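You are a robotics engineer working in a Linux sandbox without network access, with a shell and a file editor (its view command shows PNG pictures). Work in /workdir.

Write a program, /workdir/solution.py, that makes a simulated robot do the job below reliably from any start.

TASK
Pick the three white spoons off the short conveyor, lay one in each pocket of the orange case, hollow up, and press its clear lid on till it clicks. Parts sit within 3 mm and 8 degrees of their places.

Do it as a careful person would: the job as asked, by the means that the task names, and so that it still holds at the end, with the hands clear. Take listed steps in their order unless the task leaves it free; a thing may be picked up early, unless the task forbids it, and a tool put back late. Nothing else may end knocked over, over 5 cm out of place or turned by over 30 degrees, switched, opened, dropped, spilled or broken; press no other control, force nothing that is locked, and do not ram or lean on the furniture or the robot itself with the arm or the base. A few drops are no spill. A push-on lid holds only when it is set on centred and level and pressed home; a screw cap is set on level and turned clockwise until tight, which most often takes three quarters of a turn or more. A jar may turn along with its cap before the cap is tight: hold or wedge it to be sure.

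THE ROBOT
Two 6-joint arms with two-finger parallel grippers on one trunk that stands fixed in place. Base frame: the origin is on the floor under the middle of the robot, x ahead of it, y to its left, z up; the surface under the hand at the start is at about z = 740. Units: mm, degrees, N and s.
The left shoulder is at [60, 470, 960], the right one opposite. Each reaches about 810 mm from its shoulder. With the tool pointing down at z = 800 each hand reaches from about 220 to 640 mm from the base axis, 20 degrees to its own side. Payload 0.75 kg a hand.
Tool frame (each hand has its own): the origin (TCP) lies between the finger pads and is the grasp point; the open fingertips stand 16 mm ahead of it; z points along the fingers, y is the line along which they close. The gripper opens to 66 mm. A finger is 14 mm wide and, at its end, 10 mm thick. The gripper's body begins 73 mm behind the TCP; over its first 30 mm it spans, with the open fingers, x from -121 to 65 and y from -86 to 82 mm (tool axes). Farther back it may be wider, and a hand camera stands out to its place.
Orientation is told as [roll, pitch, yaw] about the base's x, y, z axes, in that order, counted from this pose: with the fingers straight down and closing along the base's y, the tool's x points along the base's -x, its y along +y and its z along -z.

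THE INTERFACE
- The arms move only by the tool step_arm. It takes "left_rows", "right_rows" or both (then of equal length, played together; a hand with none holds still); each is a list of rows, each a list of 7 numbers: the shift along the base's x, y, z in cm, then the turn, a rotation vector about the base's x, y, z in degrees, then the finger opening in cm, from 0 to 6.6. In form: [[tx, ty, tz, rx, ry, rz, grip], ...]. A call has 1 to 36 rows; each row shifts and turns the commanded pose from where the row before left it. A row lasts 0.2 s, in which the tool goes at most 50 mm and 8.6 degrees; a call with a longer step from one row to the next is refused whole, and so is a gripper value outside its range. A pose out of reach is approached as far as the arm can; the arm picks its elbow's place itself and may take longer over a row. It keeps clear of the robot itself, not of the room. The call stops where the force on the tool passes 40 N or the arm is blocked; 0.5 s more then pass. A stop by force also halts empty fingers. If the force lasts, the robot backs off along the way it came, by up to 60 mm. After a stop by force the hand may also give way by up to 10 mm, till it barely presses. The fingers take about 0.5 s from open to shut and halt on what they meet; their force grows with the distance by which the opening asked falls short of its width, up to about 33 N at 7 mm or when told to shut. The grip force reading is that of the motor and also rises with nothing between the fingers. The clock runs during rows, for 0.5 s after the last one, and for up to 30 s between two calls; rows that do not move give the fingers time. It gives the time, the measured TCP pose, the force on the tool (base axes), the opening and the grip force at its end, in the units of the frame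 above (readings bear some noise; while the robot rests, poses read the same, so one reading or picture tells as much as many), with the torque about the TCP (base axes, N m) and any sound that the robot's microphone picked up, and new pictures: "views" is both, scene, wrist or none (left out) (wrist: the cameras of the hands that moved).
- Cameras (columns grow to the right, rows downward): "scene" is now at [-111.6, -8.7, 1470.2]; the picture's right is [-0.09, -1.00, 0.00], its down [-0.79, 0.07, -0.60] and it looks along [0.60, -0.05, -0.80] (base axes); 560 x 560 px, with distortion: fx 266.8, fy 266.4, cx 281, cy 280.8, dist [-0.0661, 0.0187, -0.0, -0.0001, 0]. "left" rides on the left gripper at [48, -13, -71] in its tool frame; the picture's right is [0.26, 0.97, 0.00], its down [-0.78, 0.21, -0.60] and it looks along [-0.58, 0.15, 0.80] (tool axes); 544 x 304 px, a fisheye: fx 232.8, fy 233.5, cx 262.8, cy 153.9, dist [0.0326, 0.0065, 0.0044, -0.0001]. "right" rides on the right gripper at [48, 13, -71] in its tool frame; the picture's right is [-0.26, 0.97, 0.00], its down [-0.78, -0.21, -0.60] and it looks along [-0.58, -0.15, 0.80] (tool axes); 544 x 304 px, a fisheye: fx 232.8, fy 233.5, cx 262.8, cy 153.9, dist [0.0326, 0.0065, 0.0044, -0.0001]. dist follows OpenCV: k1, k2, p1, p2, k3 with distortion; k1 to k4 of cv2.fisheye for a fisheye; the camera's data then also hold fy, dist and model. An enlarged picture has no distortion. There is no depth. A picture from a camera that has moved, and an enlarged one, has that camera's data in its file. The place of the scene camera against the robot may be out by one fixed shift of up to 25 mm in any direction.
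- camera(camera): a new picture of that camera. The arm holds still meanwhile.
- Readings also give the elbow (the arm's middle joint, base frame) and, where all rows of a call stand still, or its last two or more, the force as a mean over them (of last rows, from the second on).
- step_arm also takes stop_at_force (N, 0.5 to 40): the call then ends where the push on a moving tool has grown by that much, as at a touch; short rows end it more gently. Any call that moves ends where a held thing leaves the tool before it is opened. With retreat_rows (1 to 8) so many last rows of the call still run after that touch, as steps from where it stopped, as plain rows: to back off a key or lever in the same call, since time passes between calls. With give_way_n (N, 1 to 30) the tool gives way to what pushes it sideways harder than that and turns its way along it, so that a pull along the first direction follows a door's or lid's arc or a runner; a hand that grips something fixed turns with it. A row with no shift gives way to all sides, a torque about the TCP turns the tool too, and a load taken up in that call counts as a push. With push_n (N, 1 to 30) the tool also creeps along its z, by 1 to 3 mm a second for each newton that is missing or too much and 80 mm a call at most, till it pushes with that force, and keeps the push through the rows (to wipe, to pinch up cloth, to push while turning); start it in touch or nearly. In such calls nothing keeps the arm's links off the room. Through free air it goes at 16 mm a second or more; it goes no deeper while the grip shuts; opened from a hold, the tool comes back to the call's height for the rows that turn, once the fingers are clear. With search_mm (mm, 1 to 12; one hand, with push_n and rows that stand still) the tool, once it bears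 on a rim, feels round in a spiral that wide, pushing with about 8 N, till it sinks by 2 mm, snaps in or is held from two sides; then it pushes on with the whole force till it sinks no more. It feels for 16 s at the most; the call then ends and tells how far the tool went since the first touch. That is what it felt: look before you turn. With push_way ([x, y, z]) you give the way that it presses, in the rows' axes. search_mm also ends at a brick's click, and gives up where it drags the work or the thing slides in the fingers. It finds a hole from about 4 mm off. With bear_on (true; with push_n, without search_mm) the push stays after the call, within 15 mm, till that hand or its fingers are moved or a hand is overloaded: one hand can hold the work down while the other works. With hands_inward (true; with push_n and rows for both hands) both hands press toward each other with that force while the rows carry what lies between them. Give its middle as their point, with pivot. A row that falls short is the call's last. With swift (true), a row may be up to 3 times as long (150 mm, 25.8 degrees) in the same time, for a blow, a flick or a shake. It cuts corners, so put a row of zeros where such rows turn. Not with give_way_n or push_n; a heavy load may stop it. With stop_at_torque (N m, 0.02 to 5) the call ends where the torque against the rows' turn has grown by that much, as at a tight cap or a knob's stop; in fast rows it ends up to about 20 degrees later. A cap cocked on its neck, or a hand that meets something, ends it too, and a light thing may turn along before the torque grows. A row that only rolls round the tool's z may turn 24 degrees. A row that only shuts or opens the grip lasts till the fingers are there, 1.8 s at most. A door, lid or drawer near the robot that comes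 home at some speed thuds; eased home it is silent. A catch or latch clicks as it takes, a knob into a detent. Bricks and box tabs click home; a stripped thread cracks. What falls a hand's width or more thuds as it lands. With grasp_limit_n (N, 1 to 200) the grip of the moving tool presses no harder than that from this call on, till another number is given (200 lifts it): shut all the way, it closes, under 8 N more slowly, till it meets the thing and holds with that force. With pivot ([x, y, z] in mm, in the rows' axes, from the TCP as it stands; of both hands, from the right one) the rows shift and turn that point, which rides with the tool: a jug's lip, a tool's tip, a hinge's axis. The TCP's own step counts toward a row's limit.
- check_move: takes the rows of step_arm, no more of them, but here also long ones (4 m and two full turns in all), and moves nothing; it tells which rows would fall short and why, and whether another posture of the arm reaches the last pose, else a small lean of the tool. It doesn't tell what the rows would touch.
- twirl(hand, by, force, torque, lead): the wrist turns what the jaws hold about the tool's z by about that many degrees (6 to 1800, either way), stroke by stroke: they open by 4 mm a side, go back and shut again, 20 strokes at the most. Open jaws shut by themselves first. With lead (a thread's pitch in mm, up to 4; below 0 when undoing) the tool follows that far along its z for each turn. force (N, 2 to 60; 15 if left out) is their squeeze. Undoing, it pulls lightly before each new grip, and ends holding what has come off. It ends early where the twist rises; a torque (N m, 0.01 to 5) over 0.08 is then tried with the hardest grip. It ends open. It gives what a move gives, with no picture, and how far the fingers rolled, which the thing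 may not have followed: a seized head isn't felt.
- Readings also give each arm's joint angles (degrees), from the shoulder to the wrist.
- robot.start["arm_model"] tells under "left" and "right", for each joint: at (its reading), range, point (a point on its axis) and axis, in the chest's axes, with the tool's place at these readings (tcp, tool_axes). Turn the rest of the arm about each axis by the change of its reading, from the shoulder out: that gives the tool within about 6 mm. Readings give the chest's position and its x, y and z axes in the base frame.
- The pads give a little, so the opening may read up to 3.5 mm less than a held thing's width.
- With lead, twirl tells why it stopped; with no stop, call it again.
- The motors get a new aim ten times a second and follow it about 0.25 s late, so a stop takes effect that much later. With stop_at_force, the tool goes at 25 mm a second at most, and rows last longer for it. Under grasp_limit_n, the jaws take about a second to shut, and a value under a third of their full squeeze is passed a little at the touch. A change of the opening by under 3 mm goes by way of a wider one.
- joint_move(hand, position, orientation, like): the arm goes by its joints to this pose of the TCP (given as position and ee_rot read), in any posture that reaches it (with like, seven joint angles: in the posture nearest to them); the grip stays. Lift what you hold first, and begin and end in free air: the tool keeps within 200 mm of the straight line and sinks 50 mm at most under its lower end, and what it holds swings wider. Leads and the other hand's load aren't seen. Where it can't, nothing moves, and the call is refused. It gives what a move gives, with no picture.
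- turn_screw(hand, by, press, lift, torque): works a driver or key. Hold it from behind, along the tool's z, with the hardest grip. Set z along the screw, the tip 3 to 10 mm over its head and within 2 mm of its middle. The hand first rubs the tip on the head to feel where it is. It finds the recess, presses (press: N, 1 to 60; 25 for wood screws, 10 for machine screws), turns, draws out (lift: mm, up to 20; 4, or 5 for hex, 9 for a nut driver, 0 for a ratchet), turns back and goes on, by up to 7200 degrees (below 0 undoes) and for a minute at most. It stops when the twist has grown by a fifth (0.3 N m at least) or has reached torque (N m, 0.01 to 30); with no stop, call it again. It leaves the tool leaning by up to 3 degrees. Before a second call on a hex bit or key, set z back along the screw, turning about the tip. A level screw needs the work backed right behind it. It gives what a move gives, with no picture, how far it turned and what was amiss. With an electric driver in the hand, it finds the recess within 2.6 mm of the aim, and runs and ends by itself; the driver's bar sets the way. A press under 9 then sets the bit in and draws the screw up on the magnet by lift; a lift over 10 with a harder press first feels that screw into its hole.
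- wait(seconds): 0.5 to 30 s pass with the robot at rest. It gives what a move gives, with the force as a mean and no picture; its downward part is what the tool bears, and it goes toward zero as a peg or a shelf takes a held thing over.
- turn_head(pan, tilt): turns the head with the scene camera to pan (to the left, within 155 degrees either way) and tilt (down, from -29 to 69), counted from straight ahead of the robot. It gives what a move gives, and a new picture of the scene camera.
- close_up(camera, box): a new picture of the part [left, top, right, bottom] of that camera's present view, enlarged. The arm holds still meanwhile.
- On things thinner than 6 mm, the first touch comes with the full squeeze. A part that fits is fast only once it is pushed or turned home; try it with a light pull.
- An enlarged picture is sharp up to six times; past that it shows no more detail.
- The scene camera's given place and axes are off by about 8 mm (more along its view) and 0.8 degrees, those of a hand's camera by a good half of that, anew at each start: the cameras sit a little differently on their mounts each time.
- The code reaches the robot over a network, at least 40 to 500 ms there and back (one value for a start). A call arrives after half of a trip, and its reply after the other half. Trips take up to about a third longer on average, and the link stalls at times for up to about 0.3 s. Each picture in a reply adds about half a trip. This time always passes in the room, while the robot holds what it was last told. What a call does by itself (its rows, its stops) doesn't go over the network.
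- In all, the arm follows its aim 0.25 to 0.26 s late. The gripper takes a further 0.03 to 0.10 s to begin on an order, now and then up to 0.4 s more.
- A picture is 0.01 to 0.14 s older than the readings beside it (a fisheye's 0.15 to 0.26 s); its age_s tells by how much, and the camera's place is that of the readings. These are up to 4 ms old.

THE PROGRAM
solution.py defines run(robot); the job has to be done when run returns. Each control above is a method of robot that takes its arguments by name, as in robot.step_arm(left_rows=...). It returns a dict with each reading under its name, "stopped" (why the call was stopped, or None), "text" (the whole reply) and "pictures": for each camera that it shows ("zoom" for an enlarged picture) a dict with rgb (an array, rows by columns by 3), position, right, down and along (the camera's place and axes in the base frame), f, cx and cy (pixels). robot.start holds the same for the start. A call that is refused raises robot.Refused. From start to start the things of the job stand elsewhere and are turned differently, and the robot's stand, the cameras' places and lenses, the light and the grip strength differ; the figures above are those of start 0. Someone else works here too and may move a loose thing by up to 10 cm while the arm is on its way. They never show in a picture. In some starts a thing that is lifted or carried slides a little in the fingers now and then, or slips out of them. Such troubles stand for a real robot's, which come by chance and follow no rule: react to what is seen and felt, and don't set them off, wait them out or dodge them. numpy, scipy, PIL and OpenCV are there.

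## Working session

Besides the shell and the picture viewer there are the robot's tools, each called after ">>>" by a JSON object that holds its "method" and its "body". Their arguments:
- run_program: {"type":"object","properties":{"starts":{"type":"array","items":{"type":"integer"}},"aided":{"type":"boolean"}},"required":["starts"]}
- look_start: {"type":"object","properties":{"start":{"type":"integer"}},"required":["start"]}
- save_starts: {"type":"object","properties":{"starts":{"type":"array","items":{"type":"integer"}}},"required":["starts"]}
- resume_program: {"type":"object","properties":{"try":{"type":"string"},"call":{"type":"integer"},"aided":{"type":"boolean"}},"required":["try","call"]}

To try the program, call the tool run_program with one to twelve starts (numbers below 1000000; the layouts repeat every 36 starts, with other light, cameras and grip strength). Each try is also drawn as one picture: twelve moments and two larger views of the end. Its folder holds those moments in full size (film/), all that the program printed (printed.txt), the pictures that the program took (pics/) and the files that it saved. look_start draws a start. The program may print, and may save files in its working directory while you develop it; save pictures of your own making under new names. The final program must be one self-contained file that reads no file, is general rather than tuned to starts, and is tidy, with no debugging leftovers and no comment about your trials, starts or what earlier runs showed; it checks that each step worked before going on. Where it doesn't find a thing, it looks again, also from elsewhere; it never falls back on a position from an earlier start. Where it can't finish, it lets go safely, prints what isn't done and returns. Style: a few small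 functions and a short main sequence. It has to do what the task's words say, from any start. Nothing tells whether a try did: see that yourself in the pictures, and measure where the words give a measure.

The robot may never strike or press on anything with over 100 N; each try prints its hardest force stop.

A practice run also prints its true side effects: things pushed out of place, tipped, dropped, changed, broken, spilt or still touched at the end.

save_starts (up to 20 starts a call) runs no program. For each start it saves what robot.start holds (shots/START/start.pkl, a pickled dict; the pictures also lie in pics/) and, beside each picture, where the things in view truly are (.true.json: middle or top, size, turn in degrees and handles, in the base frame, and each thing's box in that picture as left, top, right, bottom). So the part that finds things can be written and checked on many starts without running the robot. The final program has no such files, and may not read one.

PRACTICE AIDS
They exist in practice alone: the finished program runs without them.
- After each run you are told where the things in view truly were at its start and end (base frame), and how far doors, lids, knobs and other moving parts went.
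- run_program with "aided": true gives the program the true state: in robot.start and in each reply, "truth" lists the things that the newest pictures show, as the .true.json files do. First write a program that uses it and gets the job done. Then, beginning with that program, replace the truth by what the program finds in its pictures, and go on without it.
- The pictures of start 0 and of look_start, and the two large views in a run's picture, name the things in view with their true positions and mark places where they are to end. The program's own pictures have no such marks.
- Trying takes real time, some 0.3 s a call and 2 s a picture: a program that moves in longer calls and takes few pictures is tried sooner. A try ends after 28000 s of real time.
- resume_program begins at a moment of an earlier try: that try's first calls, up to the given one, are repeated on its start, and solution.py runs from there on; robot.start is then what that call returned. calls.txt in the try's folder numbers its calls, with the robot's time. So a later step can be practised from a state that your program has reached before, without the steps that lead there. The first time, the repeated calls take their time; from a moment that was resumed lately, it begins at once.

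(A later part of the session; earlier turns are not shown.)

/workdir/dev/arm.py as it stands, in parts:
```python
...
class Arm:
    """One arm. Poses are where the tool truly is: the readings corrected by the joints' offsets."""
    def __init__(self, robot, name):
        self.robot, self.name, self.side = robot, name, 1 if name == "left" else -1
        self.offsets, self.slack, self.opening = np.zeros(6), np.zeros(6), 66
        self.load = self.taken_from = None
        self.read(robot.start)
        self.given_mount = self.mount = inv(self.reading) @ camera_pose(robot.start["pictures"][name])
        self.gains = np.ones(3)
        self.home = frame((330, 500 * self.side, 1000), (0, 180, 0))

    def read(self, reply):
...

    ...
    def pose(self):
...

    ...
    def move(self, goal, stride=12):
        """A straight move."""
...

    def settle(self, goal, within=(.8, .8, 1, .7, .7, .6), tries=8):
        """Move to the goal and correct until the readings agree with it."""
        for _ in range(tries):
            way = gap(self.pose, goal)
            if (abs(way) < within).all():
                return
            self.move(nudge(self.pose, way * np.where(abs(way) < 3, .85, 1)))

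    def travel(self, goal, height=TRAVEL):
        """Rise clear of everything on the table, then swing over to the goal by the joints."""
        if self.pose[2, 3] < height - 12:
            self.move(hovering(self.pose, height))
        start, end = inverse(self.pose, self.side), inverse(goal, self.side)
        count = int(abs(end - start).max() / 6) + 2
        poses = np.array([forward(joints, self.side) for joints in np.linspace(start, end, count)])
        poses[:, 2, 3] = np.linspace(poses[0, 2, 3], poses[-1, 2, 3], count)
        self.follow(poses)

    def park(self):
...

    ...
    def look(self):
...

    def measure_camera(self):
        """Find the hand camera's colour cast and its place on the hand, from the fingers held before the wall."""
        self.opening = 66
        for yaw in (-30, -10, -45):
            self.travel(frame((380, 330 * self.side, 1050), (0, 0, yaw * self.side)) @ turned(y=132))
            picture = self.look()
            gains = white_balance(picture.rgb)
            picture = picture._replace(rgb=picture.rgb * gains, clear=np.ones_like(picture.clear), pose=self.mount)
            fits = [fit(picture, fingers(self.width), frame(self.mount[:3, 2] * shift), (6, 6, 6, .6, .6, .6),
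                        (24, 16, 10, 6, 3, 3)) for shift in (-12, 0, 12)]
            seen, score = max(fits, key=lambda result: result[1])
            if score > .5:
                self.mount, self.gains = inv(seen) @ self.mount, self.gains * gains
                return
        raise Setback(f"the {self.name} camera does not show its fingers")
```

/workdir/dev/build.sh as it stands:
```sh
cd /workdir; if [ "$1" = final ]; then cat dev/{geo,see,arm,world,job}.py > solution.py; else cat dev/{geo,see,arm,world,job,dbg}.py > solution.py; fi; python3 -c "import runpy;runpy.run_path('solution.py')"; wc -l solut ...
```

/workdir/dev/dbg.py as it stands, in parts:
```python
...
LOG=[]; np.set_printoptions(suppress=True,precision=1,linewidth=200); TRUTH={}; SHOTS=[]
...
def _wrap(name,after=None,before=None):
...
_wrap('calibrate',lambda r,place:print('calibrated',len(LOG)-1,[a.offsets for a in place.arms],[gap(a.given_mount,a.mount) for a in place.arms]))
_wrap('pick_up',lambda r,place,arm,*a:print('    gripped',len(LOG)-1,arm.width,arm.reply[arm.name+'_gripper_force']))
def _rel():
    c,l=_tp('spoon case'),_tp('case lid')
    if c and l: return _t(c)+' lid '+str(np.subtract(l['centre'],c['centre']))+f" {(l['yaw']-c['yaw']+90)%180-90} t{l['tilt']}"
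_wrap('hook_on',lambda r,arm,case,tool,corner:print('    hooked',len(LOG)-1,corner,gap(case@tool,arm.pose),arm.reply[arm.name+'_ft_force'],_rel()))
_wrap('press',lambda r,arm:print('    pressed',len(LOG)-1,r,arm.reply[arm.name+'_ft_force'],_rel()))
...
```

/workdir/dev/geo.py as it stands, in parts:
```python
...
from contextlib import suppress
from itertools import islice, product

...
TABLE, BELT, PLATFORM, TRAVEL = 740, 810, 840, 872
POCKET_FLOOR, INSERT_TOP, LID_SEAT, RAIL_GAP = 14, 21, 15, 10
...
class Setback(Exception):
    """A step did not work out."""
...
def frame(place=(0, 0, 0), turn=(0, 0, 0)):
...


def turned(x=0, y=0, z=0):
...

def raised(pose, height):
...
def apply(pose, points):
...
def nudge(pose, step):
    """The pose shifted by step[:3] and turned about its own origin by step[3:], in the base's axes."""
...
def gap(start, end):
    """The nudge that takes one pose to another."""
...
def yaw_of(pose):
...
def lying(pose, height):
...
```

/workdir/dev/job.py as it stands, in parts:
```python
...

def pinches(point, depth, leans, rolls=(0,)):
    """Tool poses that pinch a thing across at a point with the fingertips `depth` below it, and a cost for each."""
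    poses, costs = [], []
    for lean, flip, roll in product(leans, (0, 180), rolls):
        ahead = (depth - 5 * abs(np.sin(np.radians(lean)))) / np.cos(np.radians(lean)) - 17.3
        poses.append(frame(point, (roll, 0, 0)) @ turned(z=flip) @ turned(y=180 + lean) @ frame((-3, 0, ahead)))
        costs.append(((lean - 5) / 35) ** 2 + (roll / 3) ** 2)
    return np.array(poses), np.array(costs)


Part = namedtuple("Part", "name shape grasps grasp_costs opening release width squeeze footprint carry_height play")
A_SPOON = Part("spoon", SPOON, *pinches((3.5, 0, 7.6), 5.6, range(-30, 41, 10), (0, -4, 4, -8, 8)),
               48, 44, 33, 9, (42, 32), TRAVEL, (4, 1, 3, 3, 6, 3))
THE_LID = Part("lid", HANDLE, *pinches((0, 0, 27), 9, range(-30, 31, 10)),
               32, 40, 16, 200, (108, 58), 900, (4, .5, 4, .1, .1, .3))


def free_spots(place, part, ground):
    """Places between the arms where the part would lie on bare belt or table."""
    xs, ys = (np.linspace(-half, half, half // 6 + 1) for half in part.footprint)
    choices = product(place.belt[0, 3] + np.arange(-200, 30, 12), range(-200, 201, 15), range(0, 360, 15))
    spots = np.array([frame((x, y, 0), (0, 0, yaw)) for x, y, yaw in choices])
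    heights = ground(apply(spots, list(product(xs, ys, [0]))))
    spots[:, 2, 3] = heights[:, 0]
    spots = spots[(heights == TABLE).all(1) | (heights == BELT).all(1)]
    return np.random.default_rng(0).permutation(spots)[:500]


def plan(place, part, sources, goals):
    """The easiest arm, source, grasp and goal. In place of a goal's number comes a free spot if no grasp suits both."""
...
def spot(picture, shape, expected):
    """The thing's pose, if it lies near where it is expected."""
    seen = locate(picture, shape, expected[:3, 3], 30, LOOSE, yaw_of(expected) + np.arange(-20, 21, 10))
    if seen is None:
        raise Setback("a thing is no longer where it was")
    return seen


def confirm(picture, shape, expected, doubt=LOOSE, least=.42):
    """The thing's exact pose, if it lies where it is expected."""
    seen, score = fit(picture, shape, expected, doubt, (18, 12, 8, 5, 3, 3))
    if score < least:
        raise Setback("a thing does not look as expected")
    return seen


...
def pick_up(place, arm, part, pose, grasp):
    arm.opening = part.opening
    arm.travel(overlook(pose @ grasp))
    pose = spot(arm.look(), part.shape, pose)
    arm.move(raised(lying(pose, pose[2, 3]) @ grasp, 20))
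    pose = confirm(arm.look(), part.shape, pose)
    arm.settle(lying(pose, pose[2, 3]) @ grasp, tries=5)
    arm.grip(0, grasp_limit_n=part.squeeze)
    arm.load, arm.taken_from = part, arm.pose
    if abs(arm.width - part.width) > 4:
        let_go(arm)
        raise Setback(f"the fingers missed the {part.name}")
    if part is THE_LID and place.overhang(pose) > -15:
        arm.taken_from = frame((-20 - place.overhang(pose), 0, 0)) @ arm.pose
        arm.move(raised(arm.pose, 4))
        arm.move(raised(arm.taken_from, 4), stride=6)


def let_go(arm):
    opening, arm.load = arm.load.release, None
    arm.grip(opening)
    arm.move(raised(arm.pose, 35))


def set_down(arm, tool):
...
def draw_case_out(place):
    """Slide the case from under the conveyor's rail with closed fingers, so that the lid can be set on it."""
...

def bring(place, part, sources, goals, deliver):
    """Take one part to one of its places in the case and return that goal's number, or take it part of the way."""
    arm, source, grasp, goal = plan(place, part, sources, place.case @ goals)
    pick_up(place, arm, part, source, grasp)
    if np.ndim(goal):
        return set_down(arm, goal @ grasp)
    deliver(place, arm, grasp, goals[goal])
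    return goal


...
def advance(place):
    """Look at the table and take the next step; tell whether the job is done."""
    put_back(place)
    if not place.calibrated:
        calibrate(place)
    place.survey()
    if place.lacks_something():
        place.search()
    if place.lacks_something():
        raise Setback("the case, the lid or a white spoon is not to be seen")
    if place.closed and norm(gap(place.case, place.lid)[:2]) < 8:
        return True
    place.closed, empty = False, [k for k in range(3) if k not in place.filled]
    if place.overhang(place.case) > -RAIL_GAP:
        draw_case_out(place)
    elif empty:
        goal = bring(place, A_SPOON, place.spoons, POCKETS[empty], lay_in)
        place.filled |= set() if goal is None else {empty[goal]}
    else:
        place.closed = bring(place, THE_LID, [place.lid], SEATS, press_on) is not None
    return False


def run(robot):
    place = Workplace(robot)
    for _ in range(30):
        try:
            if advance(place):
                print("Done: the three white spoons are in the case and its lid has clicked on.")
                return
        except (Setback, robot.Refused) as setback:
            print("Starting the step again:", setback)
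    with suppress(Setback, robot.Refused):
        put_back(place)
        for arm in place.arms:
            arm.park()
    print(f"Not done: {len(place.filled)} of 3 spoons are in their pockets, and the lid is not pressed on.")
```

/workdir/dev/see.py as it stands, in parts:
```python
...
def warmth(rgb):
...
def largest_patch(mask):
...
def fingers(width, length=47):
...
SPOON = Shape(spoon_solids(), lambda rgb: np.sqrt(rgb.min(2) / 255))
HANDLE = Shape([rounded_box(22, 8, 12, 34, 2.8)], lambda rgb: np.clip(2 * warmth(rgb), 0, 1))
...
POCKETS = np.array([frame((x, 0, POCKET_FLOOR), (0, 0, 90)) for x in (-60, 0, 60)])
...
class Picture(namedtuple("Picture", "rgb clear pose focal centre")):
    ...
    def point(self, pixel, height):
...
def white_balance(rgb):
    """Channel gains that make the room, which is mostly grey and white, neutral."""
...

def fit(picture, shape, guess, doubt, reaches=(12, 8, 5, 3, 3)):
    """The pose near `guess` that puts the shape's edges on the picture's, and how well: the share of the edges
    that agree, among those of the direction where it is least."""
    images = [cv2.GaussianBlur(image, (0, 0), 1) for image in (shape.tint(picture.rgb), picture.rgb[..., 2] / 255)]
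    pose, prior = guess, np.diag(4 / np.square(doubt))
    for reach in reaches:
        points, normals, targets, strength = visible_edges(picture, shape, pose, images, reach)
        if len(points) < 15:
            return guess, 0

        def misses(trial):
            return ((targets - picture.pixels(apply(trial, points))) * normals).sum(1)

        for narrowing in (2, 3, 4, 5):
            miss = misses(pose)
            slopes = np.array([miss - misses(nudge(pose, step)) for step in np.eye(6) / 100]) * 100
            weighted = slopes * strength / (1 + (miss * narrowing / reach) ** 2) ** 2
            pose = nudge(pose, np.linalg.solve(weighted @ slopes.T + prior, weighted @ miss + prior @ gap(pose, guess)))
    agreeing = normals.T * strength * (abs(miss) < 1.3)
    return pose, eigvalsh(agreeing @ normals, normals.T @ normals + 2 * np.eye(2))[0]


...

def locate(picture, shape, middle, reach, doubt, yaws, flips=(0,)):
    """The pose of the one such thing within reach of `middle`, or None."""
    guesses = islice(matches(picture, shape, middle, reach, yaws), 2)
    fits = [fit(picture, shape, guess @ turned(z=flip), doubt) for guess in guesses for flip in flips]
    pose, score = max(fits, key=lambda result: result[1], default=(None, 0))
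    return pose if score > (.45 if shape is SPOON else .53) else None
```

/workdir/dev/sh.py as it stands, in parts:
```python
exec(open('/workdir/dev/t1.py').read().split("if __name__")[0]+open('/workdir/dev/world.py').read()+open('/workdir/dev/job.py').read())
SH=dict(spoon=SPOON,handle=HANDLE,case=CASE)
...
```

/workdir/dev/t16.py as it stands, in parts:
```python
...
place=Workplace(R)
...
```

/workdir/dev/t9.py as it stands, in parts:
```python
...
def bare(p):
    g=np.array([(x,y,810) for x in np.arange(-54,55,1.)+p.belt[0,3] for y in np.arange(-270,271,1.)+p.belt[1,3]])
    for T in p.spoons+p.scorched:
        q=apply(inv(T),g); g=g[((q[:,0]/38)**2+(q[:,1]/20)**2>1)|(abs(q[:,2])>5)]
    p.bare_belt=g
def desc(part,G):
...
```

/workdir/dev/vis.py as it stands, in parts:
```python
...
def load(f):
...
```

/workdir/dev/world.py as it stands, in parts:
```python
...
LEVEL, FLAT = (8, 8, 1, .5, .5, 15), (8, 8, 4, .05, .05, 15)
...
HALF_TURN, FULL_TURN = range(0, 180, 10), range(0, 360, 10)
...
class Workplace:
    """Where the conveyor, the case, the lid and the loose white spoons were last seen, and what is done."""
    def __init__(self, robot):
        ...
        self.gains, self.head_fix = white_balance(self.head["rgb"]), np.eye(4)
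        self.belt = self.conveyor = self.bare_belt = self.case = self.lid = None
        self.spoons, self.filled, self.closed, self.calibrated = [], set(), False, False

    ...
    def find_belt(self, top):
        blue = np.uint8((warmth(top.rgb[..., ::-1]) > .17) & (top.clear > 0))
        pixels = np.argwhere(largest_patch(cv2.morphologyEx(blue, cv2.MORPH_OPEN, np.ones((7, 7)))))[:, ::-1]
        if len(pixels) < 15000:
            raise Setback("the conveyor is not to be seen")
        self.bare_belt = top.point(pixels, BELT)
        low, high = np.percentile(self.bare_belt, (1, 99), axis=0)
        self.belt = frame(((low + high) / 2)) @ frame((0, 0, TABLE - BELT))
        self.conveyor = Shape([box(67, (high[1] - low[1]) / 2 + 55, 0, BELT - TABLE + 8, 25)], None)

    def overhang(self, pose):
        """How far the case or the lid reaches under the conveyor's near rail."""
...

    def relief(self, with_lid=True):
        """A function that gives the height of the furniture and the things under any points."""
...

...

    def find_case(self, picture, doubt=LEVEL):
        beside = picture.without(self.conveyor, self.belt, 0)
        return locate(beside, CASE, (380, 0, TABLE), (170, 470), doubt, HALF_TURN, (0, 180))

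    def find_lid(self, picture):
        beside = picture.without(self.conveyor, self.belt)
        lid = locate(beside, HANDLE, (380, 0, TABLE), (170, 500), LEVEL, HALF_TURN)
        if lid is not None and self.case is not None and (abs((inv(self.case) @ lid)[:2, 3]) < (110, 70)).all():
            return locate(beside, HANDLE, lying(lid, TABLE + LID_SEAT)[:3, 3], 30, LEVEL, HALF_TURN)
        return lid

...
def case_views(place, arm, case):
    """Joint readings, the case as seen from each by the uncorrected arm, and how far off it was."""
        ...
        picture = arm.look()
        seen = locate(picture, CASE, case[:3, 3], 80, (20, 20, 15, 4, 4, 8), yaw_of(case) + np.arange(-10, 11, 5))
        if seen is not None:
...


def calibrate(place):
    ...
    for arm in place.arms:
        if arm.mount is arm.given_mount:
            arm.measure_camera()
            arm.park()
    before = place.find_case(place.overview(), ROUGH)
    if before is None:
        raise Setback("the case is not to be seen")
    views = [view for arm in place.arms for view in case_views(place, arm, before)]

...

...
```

```bash
cd /workdir/dev && python3 - <<'EOF'
import re
def sub(f,a,b):
    s=open(f).read(); assert s.count(a)==1,(f,a,s.count(a)); open(f,'w').write(s.replace(a,b))
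sub('geo.py','from itertools import islice, product','from itertools import cycle, islice, product')
sub('see.py','''def fit(picture, shape, guess, doubt, reaches=(12, 8, 5, 3, 3)):''','''def fit(picture, shape, guess, doubt, reaches=(18, 12, 8, 5, 3, 3)):''')
sub('see.py','''def locate(picture, shape, middle, reach, doubt, yaws, flips=(0,)):''','''def locate(picture, shape, middle, reach, doubt, yaws, least, flips=(0,)):''')
sub('see.py','''pose if score > (.45 if shape is SPOON else .53) else None''','''pose if score > least else None''')
sub('arm.py','''        self.gains = np.ones(3)
''','''        self.gains, self.wall_yaws = np.ones(3), cycle((-30, -10, -45))
''')
s=open('arm.py').read()
a=s.index('    def settle'); b=s.index('    def travel')
s=s[:a]+'''    def settle(self, goal, within=(.8, .8, 1, .7, .7, .6), tries=8):
        """Move to the goal and correct until the readings agree with it; ease off if something holds the hand up."""
        pushed = 0
        for _ in range(tries):
            way = gap(self.pose, goal)
            if (abs(way) < within).all():
                return
            self.move(aim := nudge(self.pose, way * np.where(abs(way) < 3, .85, 1)))
            pushed += self.pose[2, 3] - aim[2, 3]
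            if pushed > 8:
                return self.move(raised(self.pose, pushed - 5))

'''+s[b:]
a=s.index('    def measure_camera')
s=s[:a]+'''    def measure_camera(self):
        """Find the hand camera's colour cast and its place on the hand, from the fingers held before the wall."""
        self.opening, mount, doubt = 66, self.given_mount, (6, 6, 6, .6, .6, .6)
        for yaw in islice(self.wall_yaws, 3):
            self.travel(frame((380, 330 * self.side, 1050), (0, 0, yaw * self.side)) @ turned(y=132))
            picture, shape = self.look(), fingers(self.width)
            gains = white_balance(picture.rgb)
            picture = picture._replace(rgb=picture.rgb * gains, clear=np.ones_like(picture.clear), pose=mount)
            fits = [fit(picture, shape, frame(mount[:3, 2] * shift), doubt, (24, 16, 10, 6, 3, 3)) for shift in (-12, 0, 12)]
            seen, score = max(fits, key=lambda result: result[1])
            if score > .5:
                seen, _ = fit(picture, shape._replace(tint=lambda rgb: -rgb.mean(2) / 255), seen, doubt, (3, 3))
                self.mount, self.gains = inv(seen) @ mount, self.gains * gains
                return self.park()
        raise Setback(f"the {self.name} camera does not show its fingers")


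'''
open('arm.py','w').write(s)

sub('world.py','''self.belt = self.conveyor = self.bare_belt = self.case = self.lid = None''','''self.belt = self.conveyor = self.bare_belt = self.scorched = self.case = self.lid = None''')
sub('world.py','''        blue = np.uint8((warmth(top.rgb[..., ::-1]) > .17) & (top.clear > 0))
        pixels = np.argwhere(largest_patch(cv2.morphologyEx(blue, cv2.MORPH_OPEN, np.ones((7, 7)))))[:, ::-1]
        if len(pixels) < 15000:
            raise Setback("the conveyor is not to be seen")
        self.bare_belt = top.point(pixels, BELT)
''','''        blue, brown = (cv2.morphologyEx(np.uint8(warmth(rgb) * top.clear > .17), cv2.MORPH_OPEN, np.ones((7, 7)))
                       for rgb in (top.rgb[..., ::-1], top.rgb))
        self.bare_belt = top.point(np.argwhere(largest_patch(blue))[:, ::-1], BELT)
        self.scorched = top.point(np.argwhere(brown)[:, ::-1], BELT + 6)
        if len(self.bare_belt) < 15000:
            raise Setback("the conveyor is not to be seen")
''')
sub('world.py','''    def relief(self, with_lid=True):''','''    def has_room(self, spoon, part):
        """Whether the fingertips can come down beside the spoon without meeting another."""
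        others = [apply(pose, solid) for pose in self.spoons if pose is not spoon for solid in SPOON.solids]
        near = apply(inv(spoon), np.concatenate([self.scorched, *others])) - part.point
        return not (abs(near) < (11, part.opening / 2 + 12, 8)).all(1).any()

    def relief(self, with_lid=True):''')
sub('world.py','''(170, 470), doubt, HALF_TURN, (0, 180))''','''(170, 470), doubt, HALF_TURN, .28, (0, 180))''')
sub('world.py','''(170, 500), LEVEL, HALF_TURN)''','''(170, 500), LEVEL, HALF_TURN, .6)''')
sub('world.py','''30, LEVEL, HALF_TURN)''','''30, LEVEL, HALF_TURN, .5)''')
sub('world.py','''yaw_of(case) + np.arange(-10, 11, 5))''','''yaw_of(case) + np.arange(-10, 11, 5), .5)''')
sub('world.py','''        if arm.mount is arm.given_mount:
            arm.measure_camera()
            arm.park()
''','''        arm.measure_camera()
''')
sub('world.py','''case_views(place, arm, before)]''','''case_views(place, arm, lying(before, TABLE))]''')

s=open('job.py').read()
a=s.index('def pinches'); b=s.index('def free_spots')
s=s[:a]+'''def pinches(point, depth, leans, rolls=(0,)):
    """Tool poses that pinch a thing across at a point, the pads' lowest corner `depth` below it, and their costs."""
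    poses, costs = [], []
    for lean, flip, roll in product(leans, (0, 180), rolls):
        corner = np.copysign(7, lean)
        poses.append(frame(point, (roll, 0, 0)) @ turned(z=flip) @ frame((corner * np.cos(np.radians(2 * lean)), 0, -depth))
                     @ turned(y=180 + lean) @ frame((corner, 0, -16)))
        costs.append(((lean - 5) / 35) ** 2 + (roll / 3) ** 2)
    return point, np.array(poses), np.array(costs)


Part = namedtuple("Part", "name shape opening width squeeze footprint carry_height play point grasps grasp_costs")
SPOON_LEANS = range(-30, 41, 10), (0, -4, 4, -8, 8)
A_SPOON = Part("spoon", SPOON, 44, 33, 9, (42, 32), TRAVEL, (4, 1, 3, 3, 6, 3), *pinches((3.3, 0, 7.6), 5.2, *SPOON_LEANS))
A_STUB = Part("spoon", SPOON, 28, 16, 9, (42, 32), TRAVEL, None, *pinches((-25, 0, 7.6), 5.2, *SPOON_LEANS))
THE_LID = Part("lid", HANDLE, 34, 16, 200, (108, 58), 900, (4, .5, 4, .1, .1, .3), *pinches((0, 0, 27), 9, range(-30, 31, 10)))


'''+s[b:]
open('job.py','w').write(s)
sub('job.py','''yaw_of(expected) + np.arange(-20, 21, 10))''','''yaw_of(expected) + np.arange(-20, 21, 10), .45)''')
sub('job.py','''fit(picture, shape, expected, doubt, (18, 12, 8, 5, 3, 3))''','''fit(picture, shape, expected, doubt)''')
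sub('job.py','''    arm.settle(lying(pose, pose[2, 3]) @ grasp, tries=5)
''','''    arm.settle(tool := lying(pose, pose[2, 3]) @ grasp, within=1.1, tries=5)
    if gap(tool, arm.pose)[2] > 4.5:
        arm.move(raised(arm.pose, 35))
        raise Setback(f"the fingers do not get down beside the {part.name}")
''')
sub('job.py','''    opening, arm.load = arm.load.release, None''','''    opening, arm.load = arm.load.opening, None''')
sub('job.py','''def bring(place, part''','''def move_aside(place, spoons):
    """Take one of these spoons by its stub and lay it down where there is room round its bowl."""
    spots = free_spots(place, A_STUB, place.relief())[:40]
    arm, source, grasp, goal = plan(place, A_STUB, spoons, spots)
    pick_up(place, arm, A_STUB, source, grasp)
    set_down(arm, (goal if np.ndim(goal) else spots[goal]) @ grasp)


def bring(place, part''')
sub('job.py','''    if place.overhang(place.case) > -RAIL_GAP:
        draw_case_out(place)
    elif empty:
        goal = bring(place, A_SPOON, place.spoons, POCKETS[empty], lay_in)
''','''    by_bowl, by_stub = ([pose for pose in place.spoons if place.has_room(pose, part)] for part in (A_SPOON, A_STUB))
    if place.overhang(place.case) > -RAIL_GAP:
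        draw_case_out(place)
    elif by_stub and not by_bowl:
        move_aside(place, by_stub)
    elif empty:
        goal = bring(place, A_SPOON, by_bowl or place.spoons, POCKETS[empty], lay_in)
''')
sub('job.py','''    place = Workplace(robot)
    for _ in range(30):
        try:
            if advance(place):
                print("Done: the three white spoons are in the case and its lid has clicked on.")
                return
        except (Setback, robot.Refused) as setback:
            print("Starting the step again:", setback)
''','''    place, setbacks = Workplace(robot), 0
    for _ in range(30):
        try:
            if advance(place):
                print("Done: the three white spoons are in the case and its lid has clicked on.")
                return
            setbacks = 0
        except (Setback, robot.Refused) as setback:
            print("Starting the step again:", setback)
            if (setbacks := setbacks + 1) == 5:
                break
''')
sub('dbg.py','''_wrap('pick_up',lambda r,place,arm,*a:print('    gripped',len(LOG)-1,arm.width,arm.reply[arm.name+'_gripper_force']))''','''_wrap('pick_up',lambda r,place,arm,*a:print('    gripped',len(LOG)-1,arm.width,arm.reply[arm.name+'_gripper_force']))
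_stl=Arm.settle
def _settle0(a,g,*b,**k):
    n=len(LOG); _stl(a,g,*b,**k); print('      settle',len(LOG)-1,len(LOG)-n,gap(g,a.pose),a.reply[a.name+'_ft_force'])
Arm.settle=_settle0''')
EOF
bash build.sh; sed -i 's#exec(open(d+./solution.py.).read().split(.import pickle,time.)\[0\])#exec(open((d if len(sys.argv)<4 else "/workdir")+"/solution.py").read().split("import pickle,time")[0])#' t16.py; grep -n "solution.py" t16.py; export OMP_NUM_THREADS=1; python3 t7.py 020
```

```text
944 solution.py
5:exec(open((d if len(sys.argv)<4 else "/workdir")+"/solution.py").read().split("import pickle,time")[0])
108  cas[0, 0, 0] lid[0, 2, -179] spoo[-1, 1, 0] spoo[0, -1, 1] spoo[-1, 2, 0] [543.   2.] 25 -9 4.5
115  cas[0, 0, 0] lid[1, 2, 3] spoo[-1, -2, 0] spoo[-2, 0, 0] spoo[-1, 2, 0] [492. -96.] 23 -15 4.2
116  cas[0, 0, 0] lid[3, 1, 1] spoo[0, 1, 0] spoo[2, 2, 0] spoo[-1, 2, 2] [493.  55.] 25 -5 4.2
119  cas[0, 0, 0] lid[0, 2, 180] spoo[-2, -2, 0] spoo[-2, 1, 1] spoo[-3, 2, -1] [491.   4.] -25 31 4.3
120  cas[0, 0, 0] lid[-2, 6, -179] spoo[-4, 0, 0] spoo[-2, -1, 0] spoo[-6, 4, -1] [489. -46.] 21 20 4.2
122  cas[0, 0, 0] lid[-1, 5, 178] spoo[-3, 4, 0] spoo[-1, 1, 0] spoo[-2, 2, 0] [491.   4.] 14 9 4.3
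125  cas[0, 0, 0] lid[-2, 5, -180] spoo[-7, 2, -1] spoo[-6, 4, 1] spoo[-6, -4, 0] [537.  52.] -46 6 3.8
136  cas[0, 0, 0] lid[-1, 2, -180] spoo[-4, 0, 0] spoo[-2, -2, 0] spoo[-5, 2, 0] [489.   3.] 11 13 2.7
138  cas[0, 0, 0] lid[-1, 3, 3] spoo[-3, 0, 0] spoo[-3, 1, 0] [540.   2.] -25 -17 4.8
139  cas[0, 0, 0] lid[1, 6, 180] spoo[-3, 8, 0] spoo[-6, 2, 0] spoo[-4, 5, 1] [489.   8.] -12 30 2.7
141  cas[0, 0, 0] lid[0, 4, 180] spoo[-2, 3, 0] spoo[-2, 4, -1] spoo[-3, 0, 6] [541. -98.] -5 34 2.9
143  cas[0, 0, 0] lid[-3, 6, 179] spoo[-6, 1, 0] spoo[-8, 5, -1] spoo[-5, -2, -1] [536. -44.] -7 22 3.5
```

```bash
cd /workdir/dev && export OMP_NUM_THREADS=1; cp ../pics/m.png ../pics/m_survey.png; python3 t16.py 022_start36 38 new 2>&1 | tail -40; cp ../pics/m.png ../pics/m36.png; python3 t17.py 022_start47 022_start36
```

```text
9 True [np.float64(0.8), np.float64(0.46), np.float64(0.18), np.float64(0.17)] [408.5   94.19  21.76 116.49] [-0.09  0.53] cam [-107.    0. 1475.]
12 True [np.float64(0.81), np.float64(0.45)] [414.27  84.35  -2.21 115.14] [ 1.02 -0.23] cam [331.  25. 952.]
14 True [np.float64(0.79), np.float64(0.27)] [412.2   77.75   1.97 114.61] [-1.51  0.97] cam [486. 182. 948.]
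16 True [np.float64(0.68), np.float64(0.38)] [412.97  83.17  -3.22 115.44] [1.14 0.67] cam [363. 188. 964.]
18 True [np.float64(0.69), np.float64(0.26)] [413.32  76.96  -1.05 115.17] [-0.24  0.55] cam [294.  87. 947.]
21 True [np.float64(0.75), np.float64(0.33)] [417.53  81.89   0.72 115.69] [-0.68 -0.05] cam [440. 156. 974.]
25 True [np.float64(0.68), np.float64(0.36)] [419.29  75.52  -6.13 117.2 ] [-1.42  1.  ] cam [490.  -7. 933.]
27 True [np.float64(0.87), np.float64(0.34)] [425.55  75.61   0.18 116.12] [-1.69 -1.34] cam [363.   2. 962.]
Traceback (most recent call last):
  File "/workdir/dev/t16.py", line 28, in <module>
    try: calibrate(place); break
         ~~~~~~~~~^^^^^^^
  File "<string>", line 604, in calibrate
  File "<string>", line 586, in case_views
  File "<string>", line 394, in travel
  File "<string>", line 365, in follow
  File "<string>", line 351, in play
  File "/workdir/dev/t16.py", line 11, in g
    s.i+=1; assert s.L[s.i][0]==k,(s.i,k,s.L[s.i][0]); return s.L[s.i][2]
                   ^^^^^^^^^^^^^^
AssertionError: (29, 'step_arm', 'close_up')
022_start47 left 66.0 314.7 [0.64, 0.64, 0.64] [ 0.13  1.11 -1.46  0.07  0.23 -0.21] [ 48.27 -13.89 -70.84]
      refined 0.67 [ 0.26  0.79 -1.54 -0.    0.32 -0.33]
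022_start47 right 65.8 314.7 [0.65, 0.65, 0.65] [-1.11 -4.05  2.35  0.23 -0.29 -0.08] [ 47.31  13.93 -70.78]
      refined 0.68 [-1.05 -3.78  2.08  0.2  -0.2  -0.01]
022_start36 left 66.1 314.7 [0.63, 0.63, 0.63] [ 0.64  0.07 -6.54  0.03  0.11 -0.2 ] [ 49.04 -12.66 -70.73]
      refined 0.65 [ 0.36 -0.26 -5.53 -0.06  0.2  -0.33]
022_start36 right 66.0 314.7 [0.63, 0.63, 0.63] [ 5.49 -2.62  1.27 -0.23  0.16  0.73] [ 46.84  12.65 -70.76]
      refined 0.64 [ 5.25 -2.3   1.92 -0.09  0.27  0.87]
```

View /workdir/pics/m_survey.png

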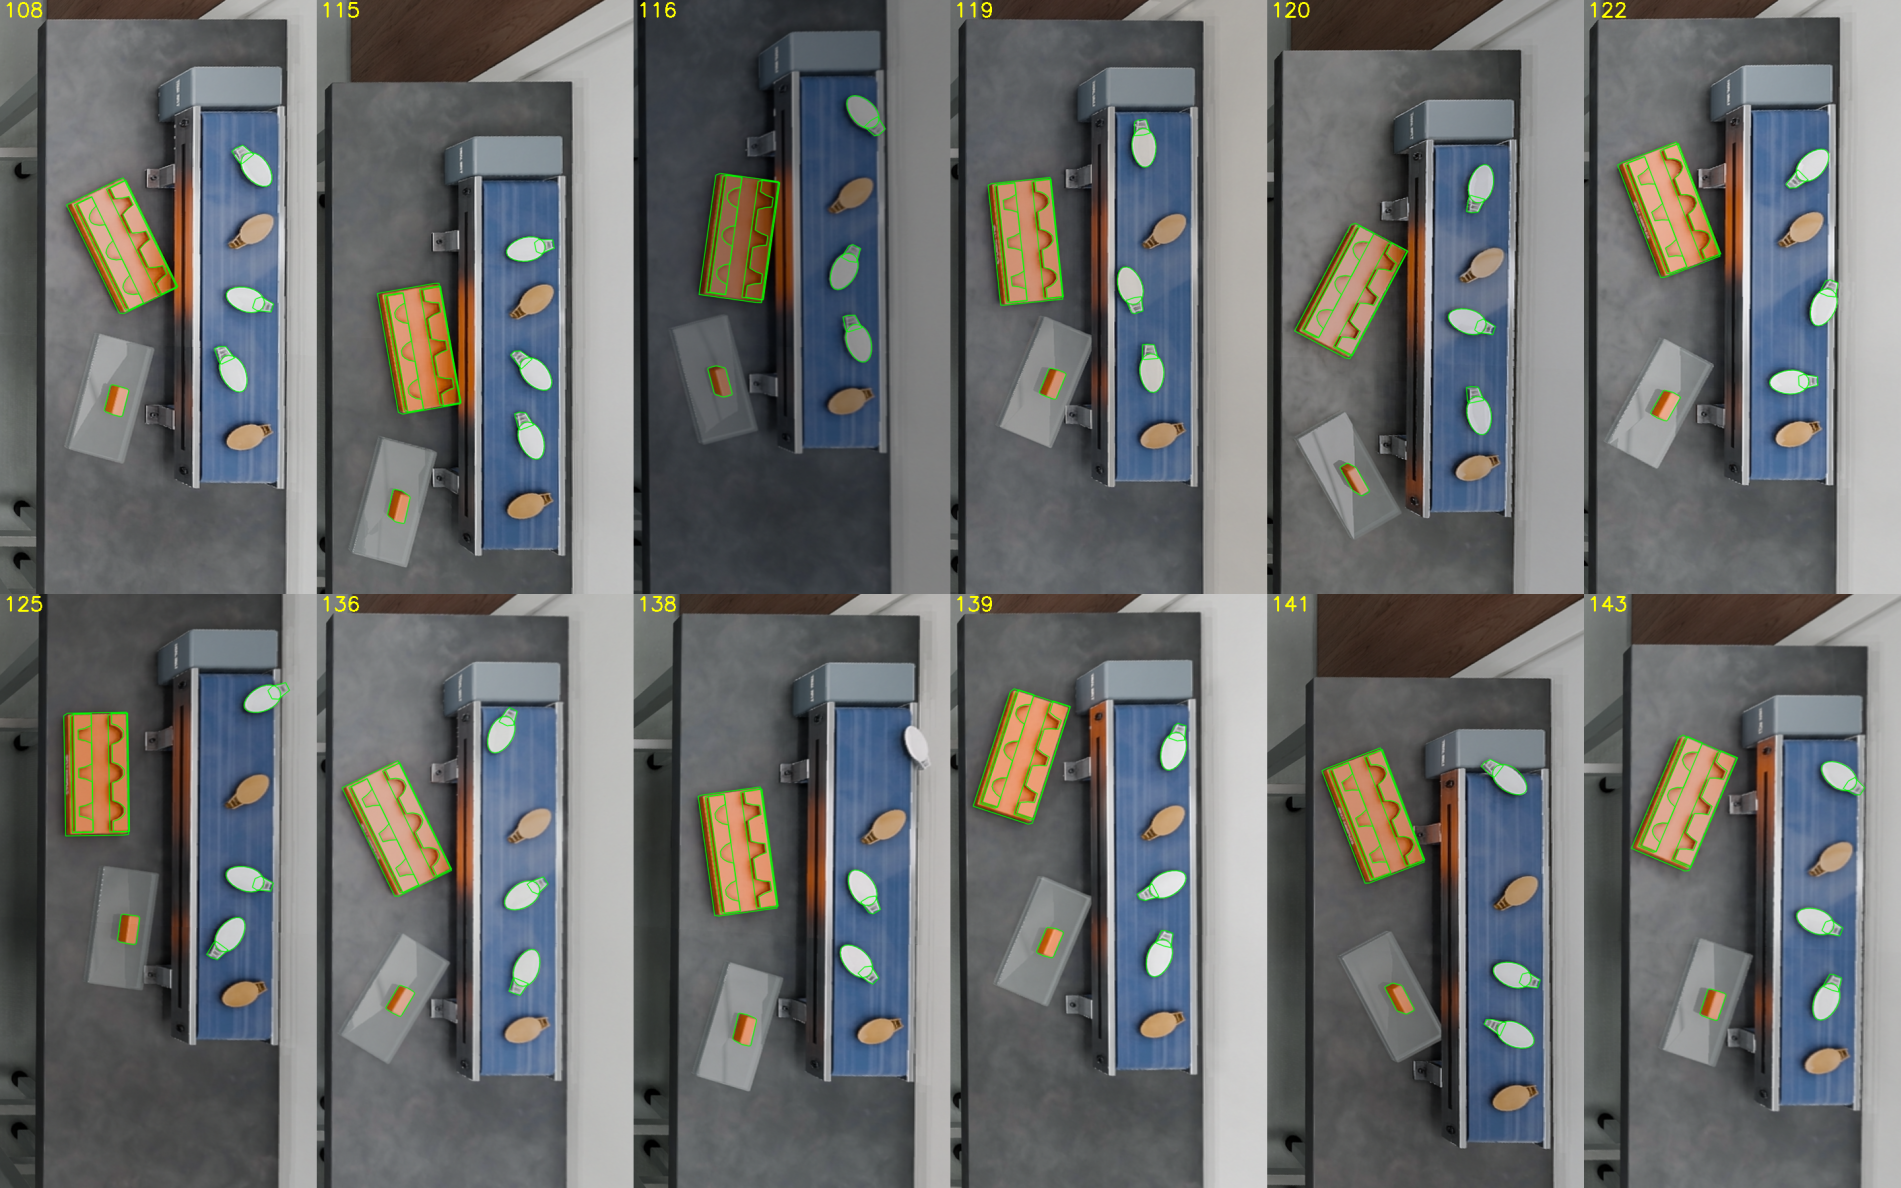

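```bash
cd /workdir/dev && python3 - <<'EOF'
def sub(f,a,b):
    s=open(f).read(); assert s.count(a)==1,(f,a,s.count(a)); open(f,'w').write(s.replace(a,b))
sub('world.py','''        self.scorched = top.point(np.argwhere(brown)[:, ::-1], BELT + 6)
''','')
sub('world.py','''        self.belt = frame(((low + high) / 2))''','''        brown = top.point(np.argwhere(brown)[:, ::-1], BELT + 6)
        self.scorched = brown[brown[:, 0] > low[0] - 12]
        self.belt = frame((low + high) / 2)''')
EOF
bash build.sh; export OMP_NUM_THREADS=1; sed -i 's/^    p.bare_belt=g$/    p.bare_belt=g/' t9.py; timeout 550 python3 t9.py 0 2 5 8 9 16 18 21 23 30 33 34
```

```text
945 solution.py
0 drag [-25.  -9. -12.] | l lean-0 0.4 | r lean20 0.7 | l lean30 1.3 | LID r lean30 1.5 [5, 5] 2
2 l lean-0 0.3 | l lean40 1.3 | r lean30 roll4 5.9 (542, -93, 810, -66)->(521, 10, 810, -90) | l lean30 1.3 | LID r lean-0 2.5(403, -108, 740, -90)->(365, -95, 740, -90) | LID l lean20 1.0 [5, 5] 5
5 l lean-0 0.3 | r lean20 0.6 | r lean-30 1.8 | LID r lean20 1.2 [5, 5] 1
8 drag [-29.   1.   8.] | l lean10 0.3 | r lean20 0.9 | l lean10 roll-4 3.7 | LID r lean20 1.1 [5, 5] 2
9 drag [-6.  1.  3.] | l lean-0 0.3 | l lean-0 0.8 | l lean30 2.6 (484, -12, 810, 92)->(483, 115, 810, 90) | l lean-0 0.6 | LID l lean-0 0.3 [5, 5] 2
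16 l lean-0 0.3 | r lean-10 0.5 | r lean10 roll-8 8.4 | LID r lean20 1.1 [5, 5] 2
18 drag [-3. -1. -1.] | l lean-0 0.6 | r lean20 2.1 (556, -132, 810, 149)->(545, -185, 810, 165) | r lean-0 0.6 | l lean40 3.4 | LID r lean10 0.4 [5, 5] 3
21 l lean10 0.2 | r lean-10 0.8 | r lean30 6.8 (547, -66, 810, 95)->(533, -140, 810, 0) | r lean30 roll-4 4.3 | LID r lean30 1.4 [5, 5] 3
23 l lean-0 0.3 | l lean-30 roll-4 3.7 | r lean40 3.5 (501, -10, 810, 25)->(495, 55, 810, 14) | l lean20 0.7 | LID l lean10 0.8 [5, 5] 3
30 l lean10 0.3 | r lean10 1.0 | l lean30 1.3 | LID r lean20 0.9 [5, 5] 1
33 drag [-6. -2. -3.] | l lean-0 0.4 | r lean30 1.0 | r lean10 2.2 (552, -125, 810, 161)->(341, -35, 740, -90) | l lean10 0.4 | LID r lean-0 3.2(422, -170, 740, -62)->(365, -110, 740, -90) | LID l lean30 1.6 [5, 5] 3
34 l lean-0 0.3 | l lean-30 1.4 | l lean40 5.4 (540, -67, 810, -59)->(533, 85, 810, 0) | l lean20 0.4 | LID l lean20 0.8 [5, 5] 2
```

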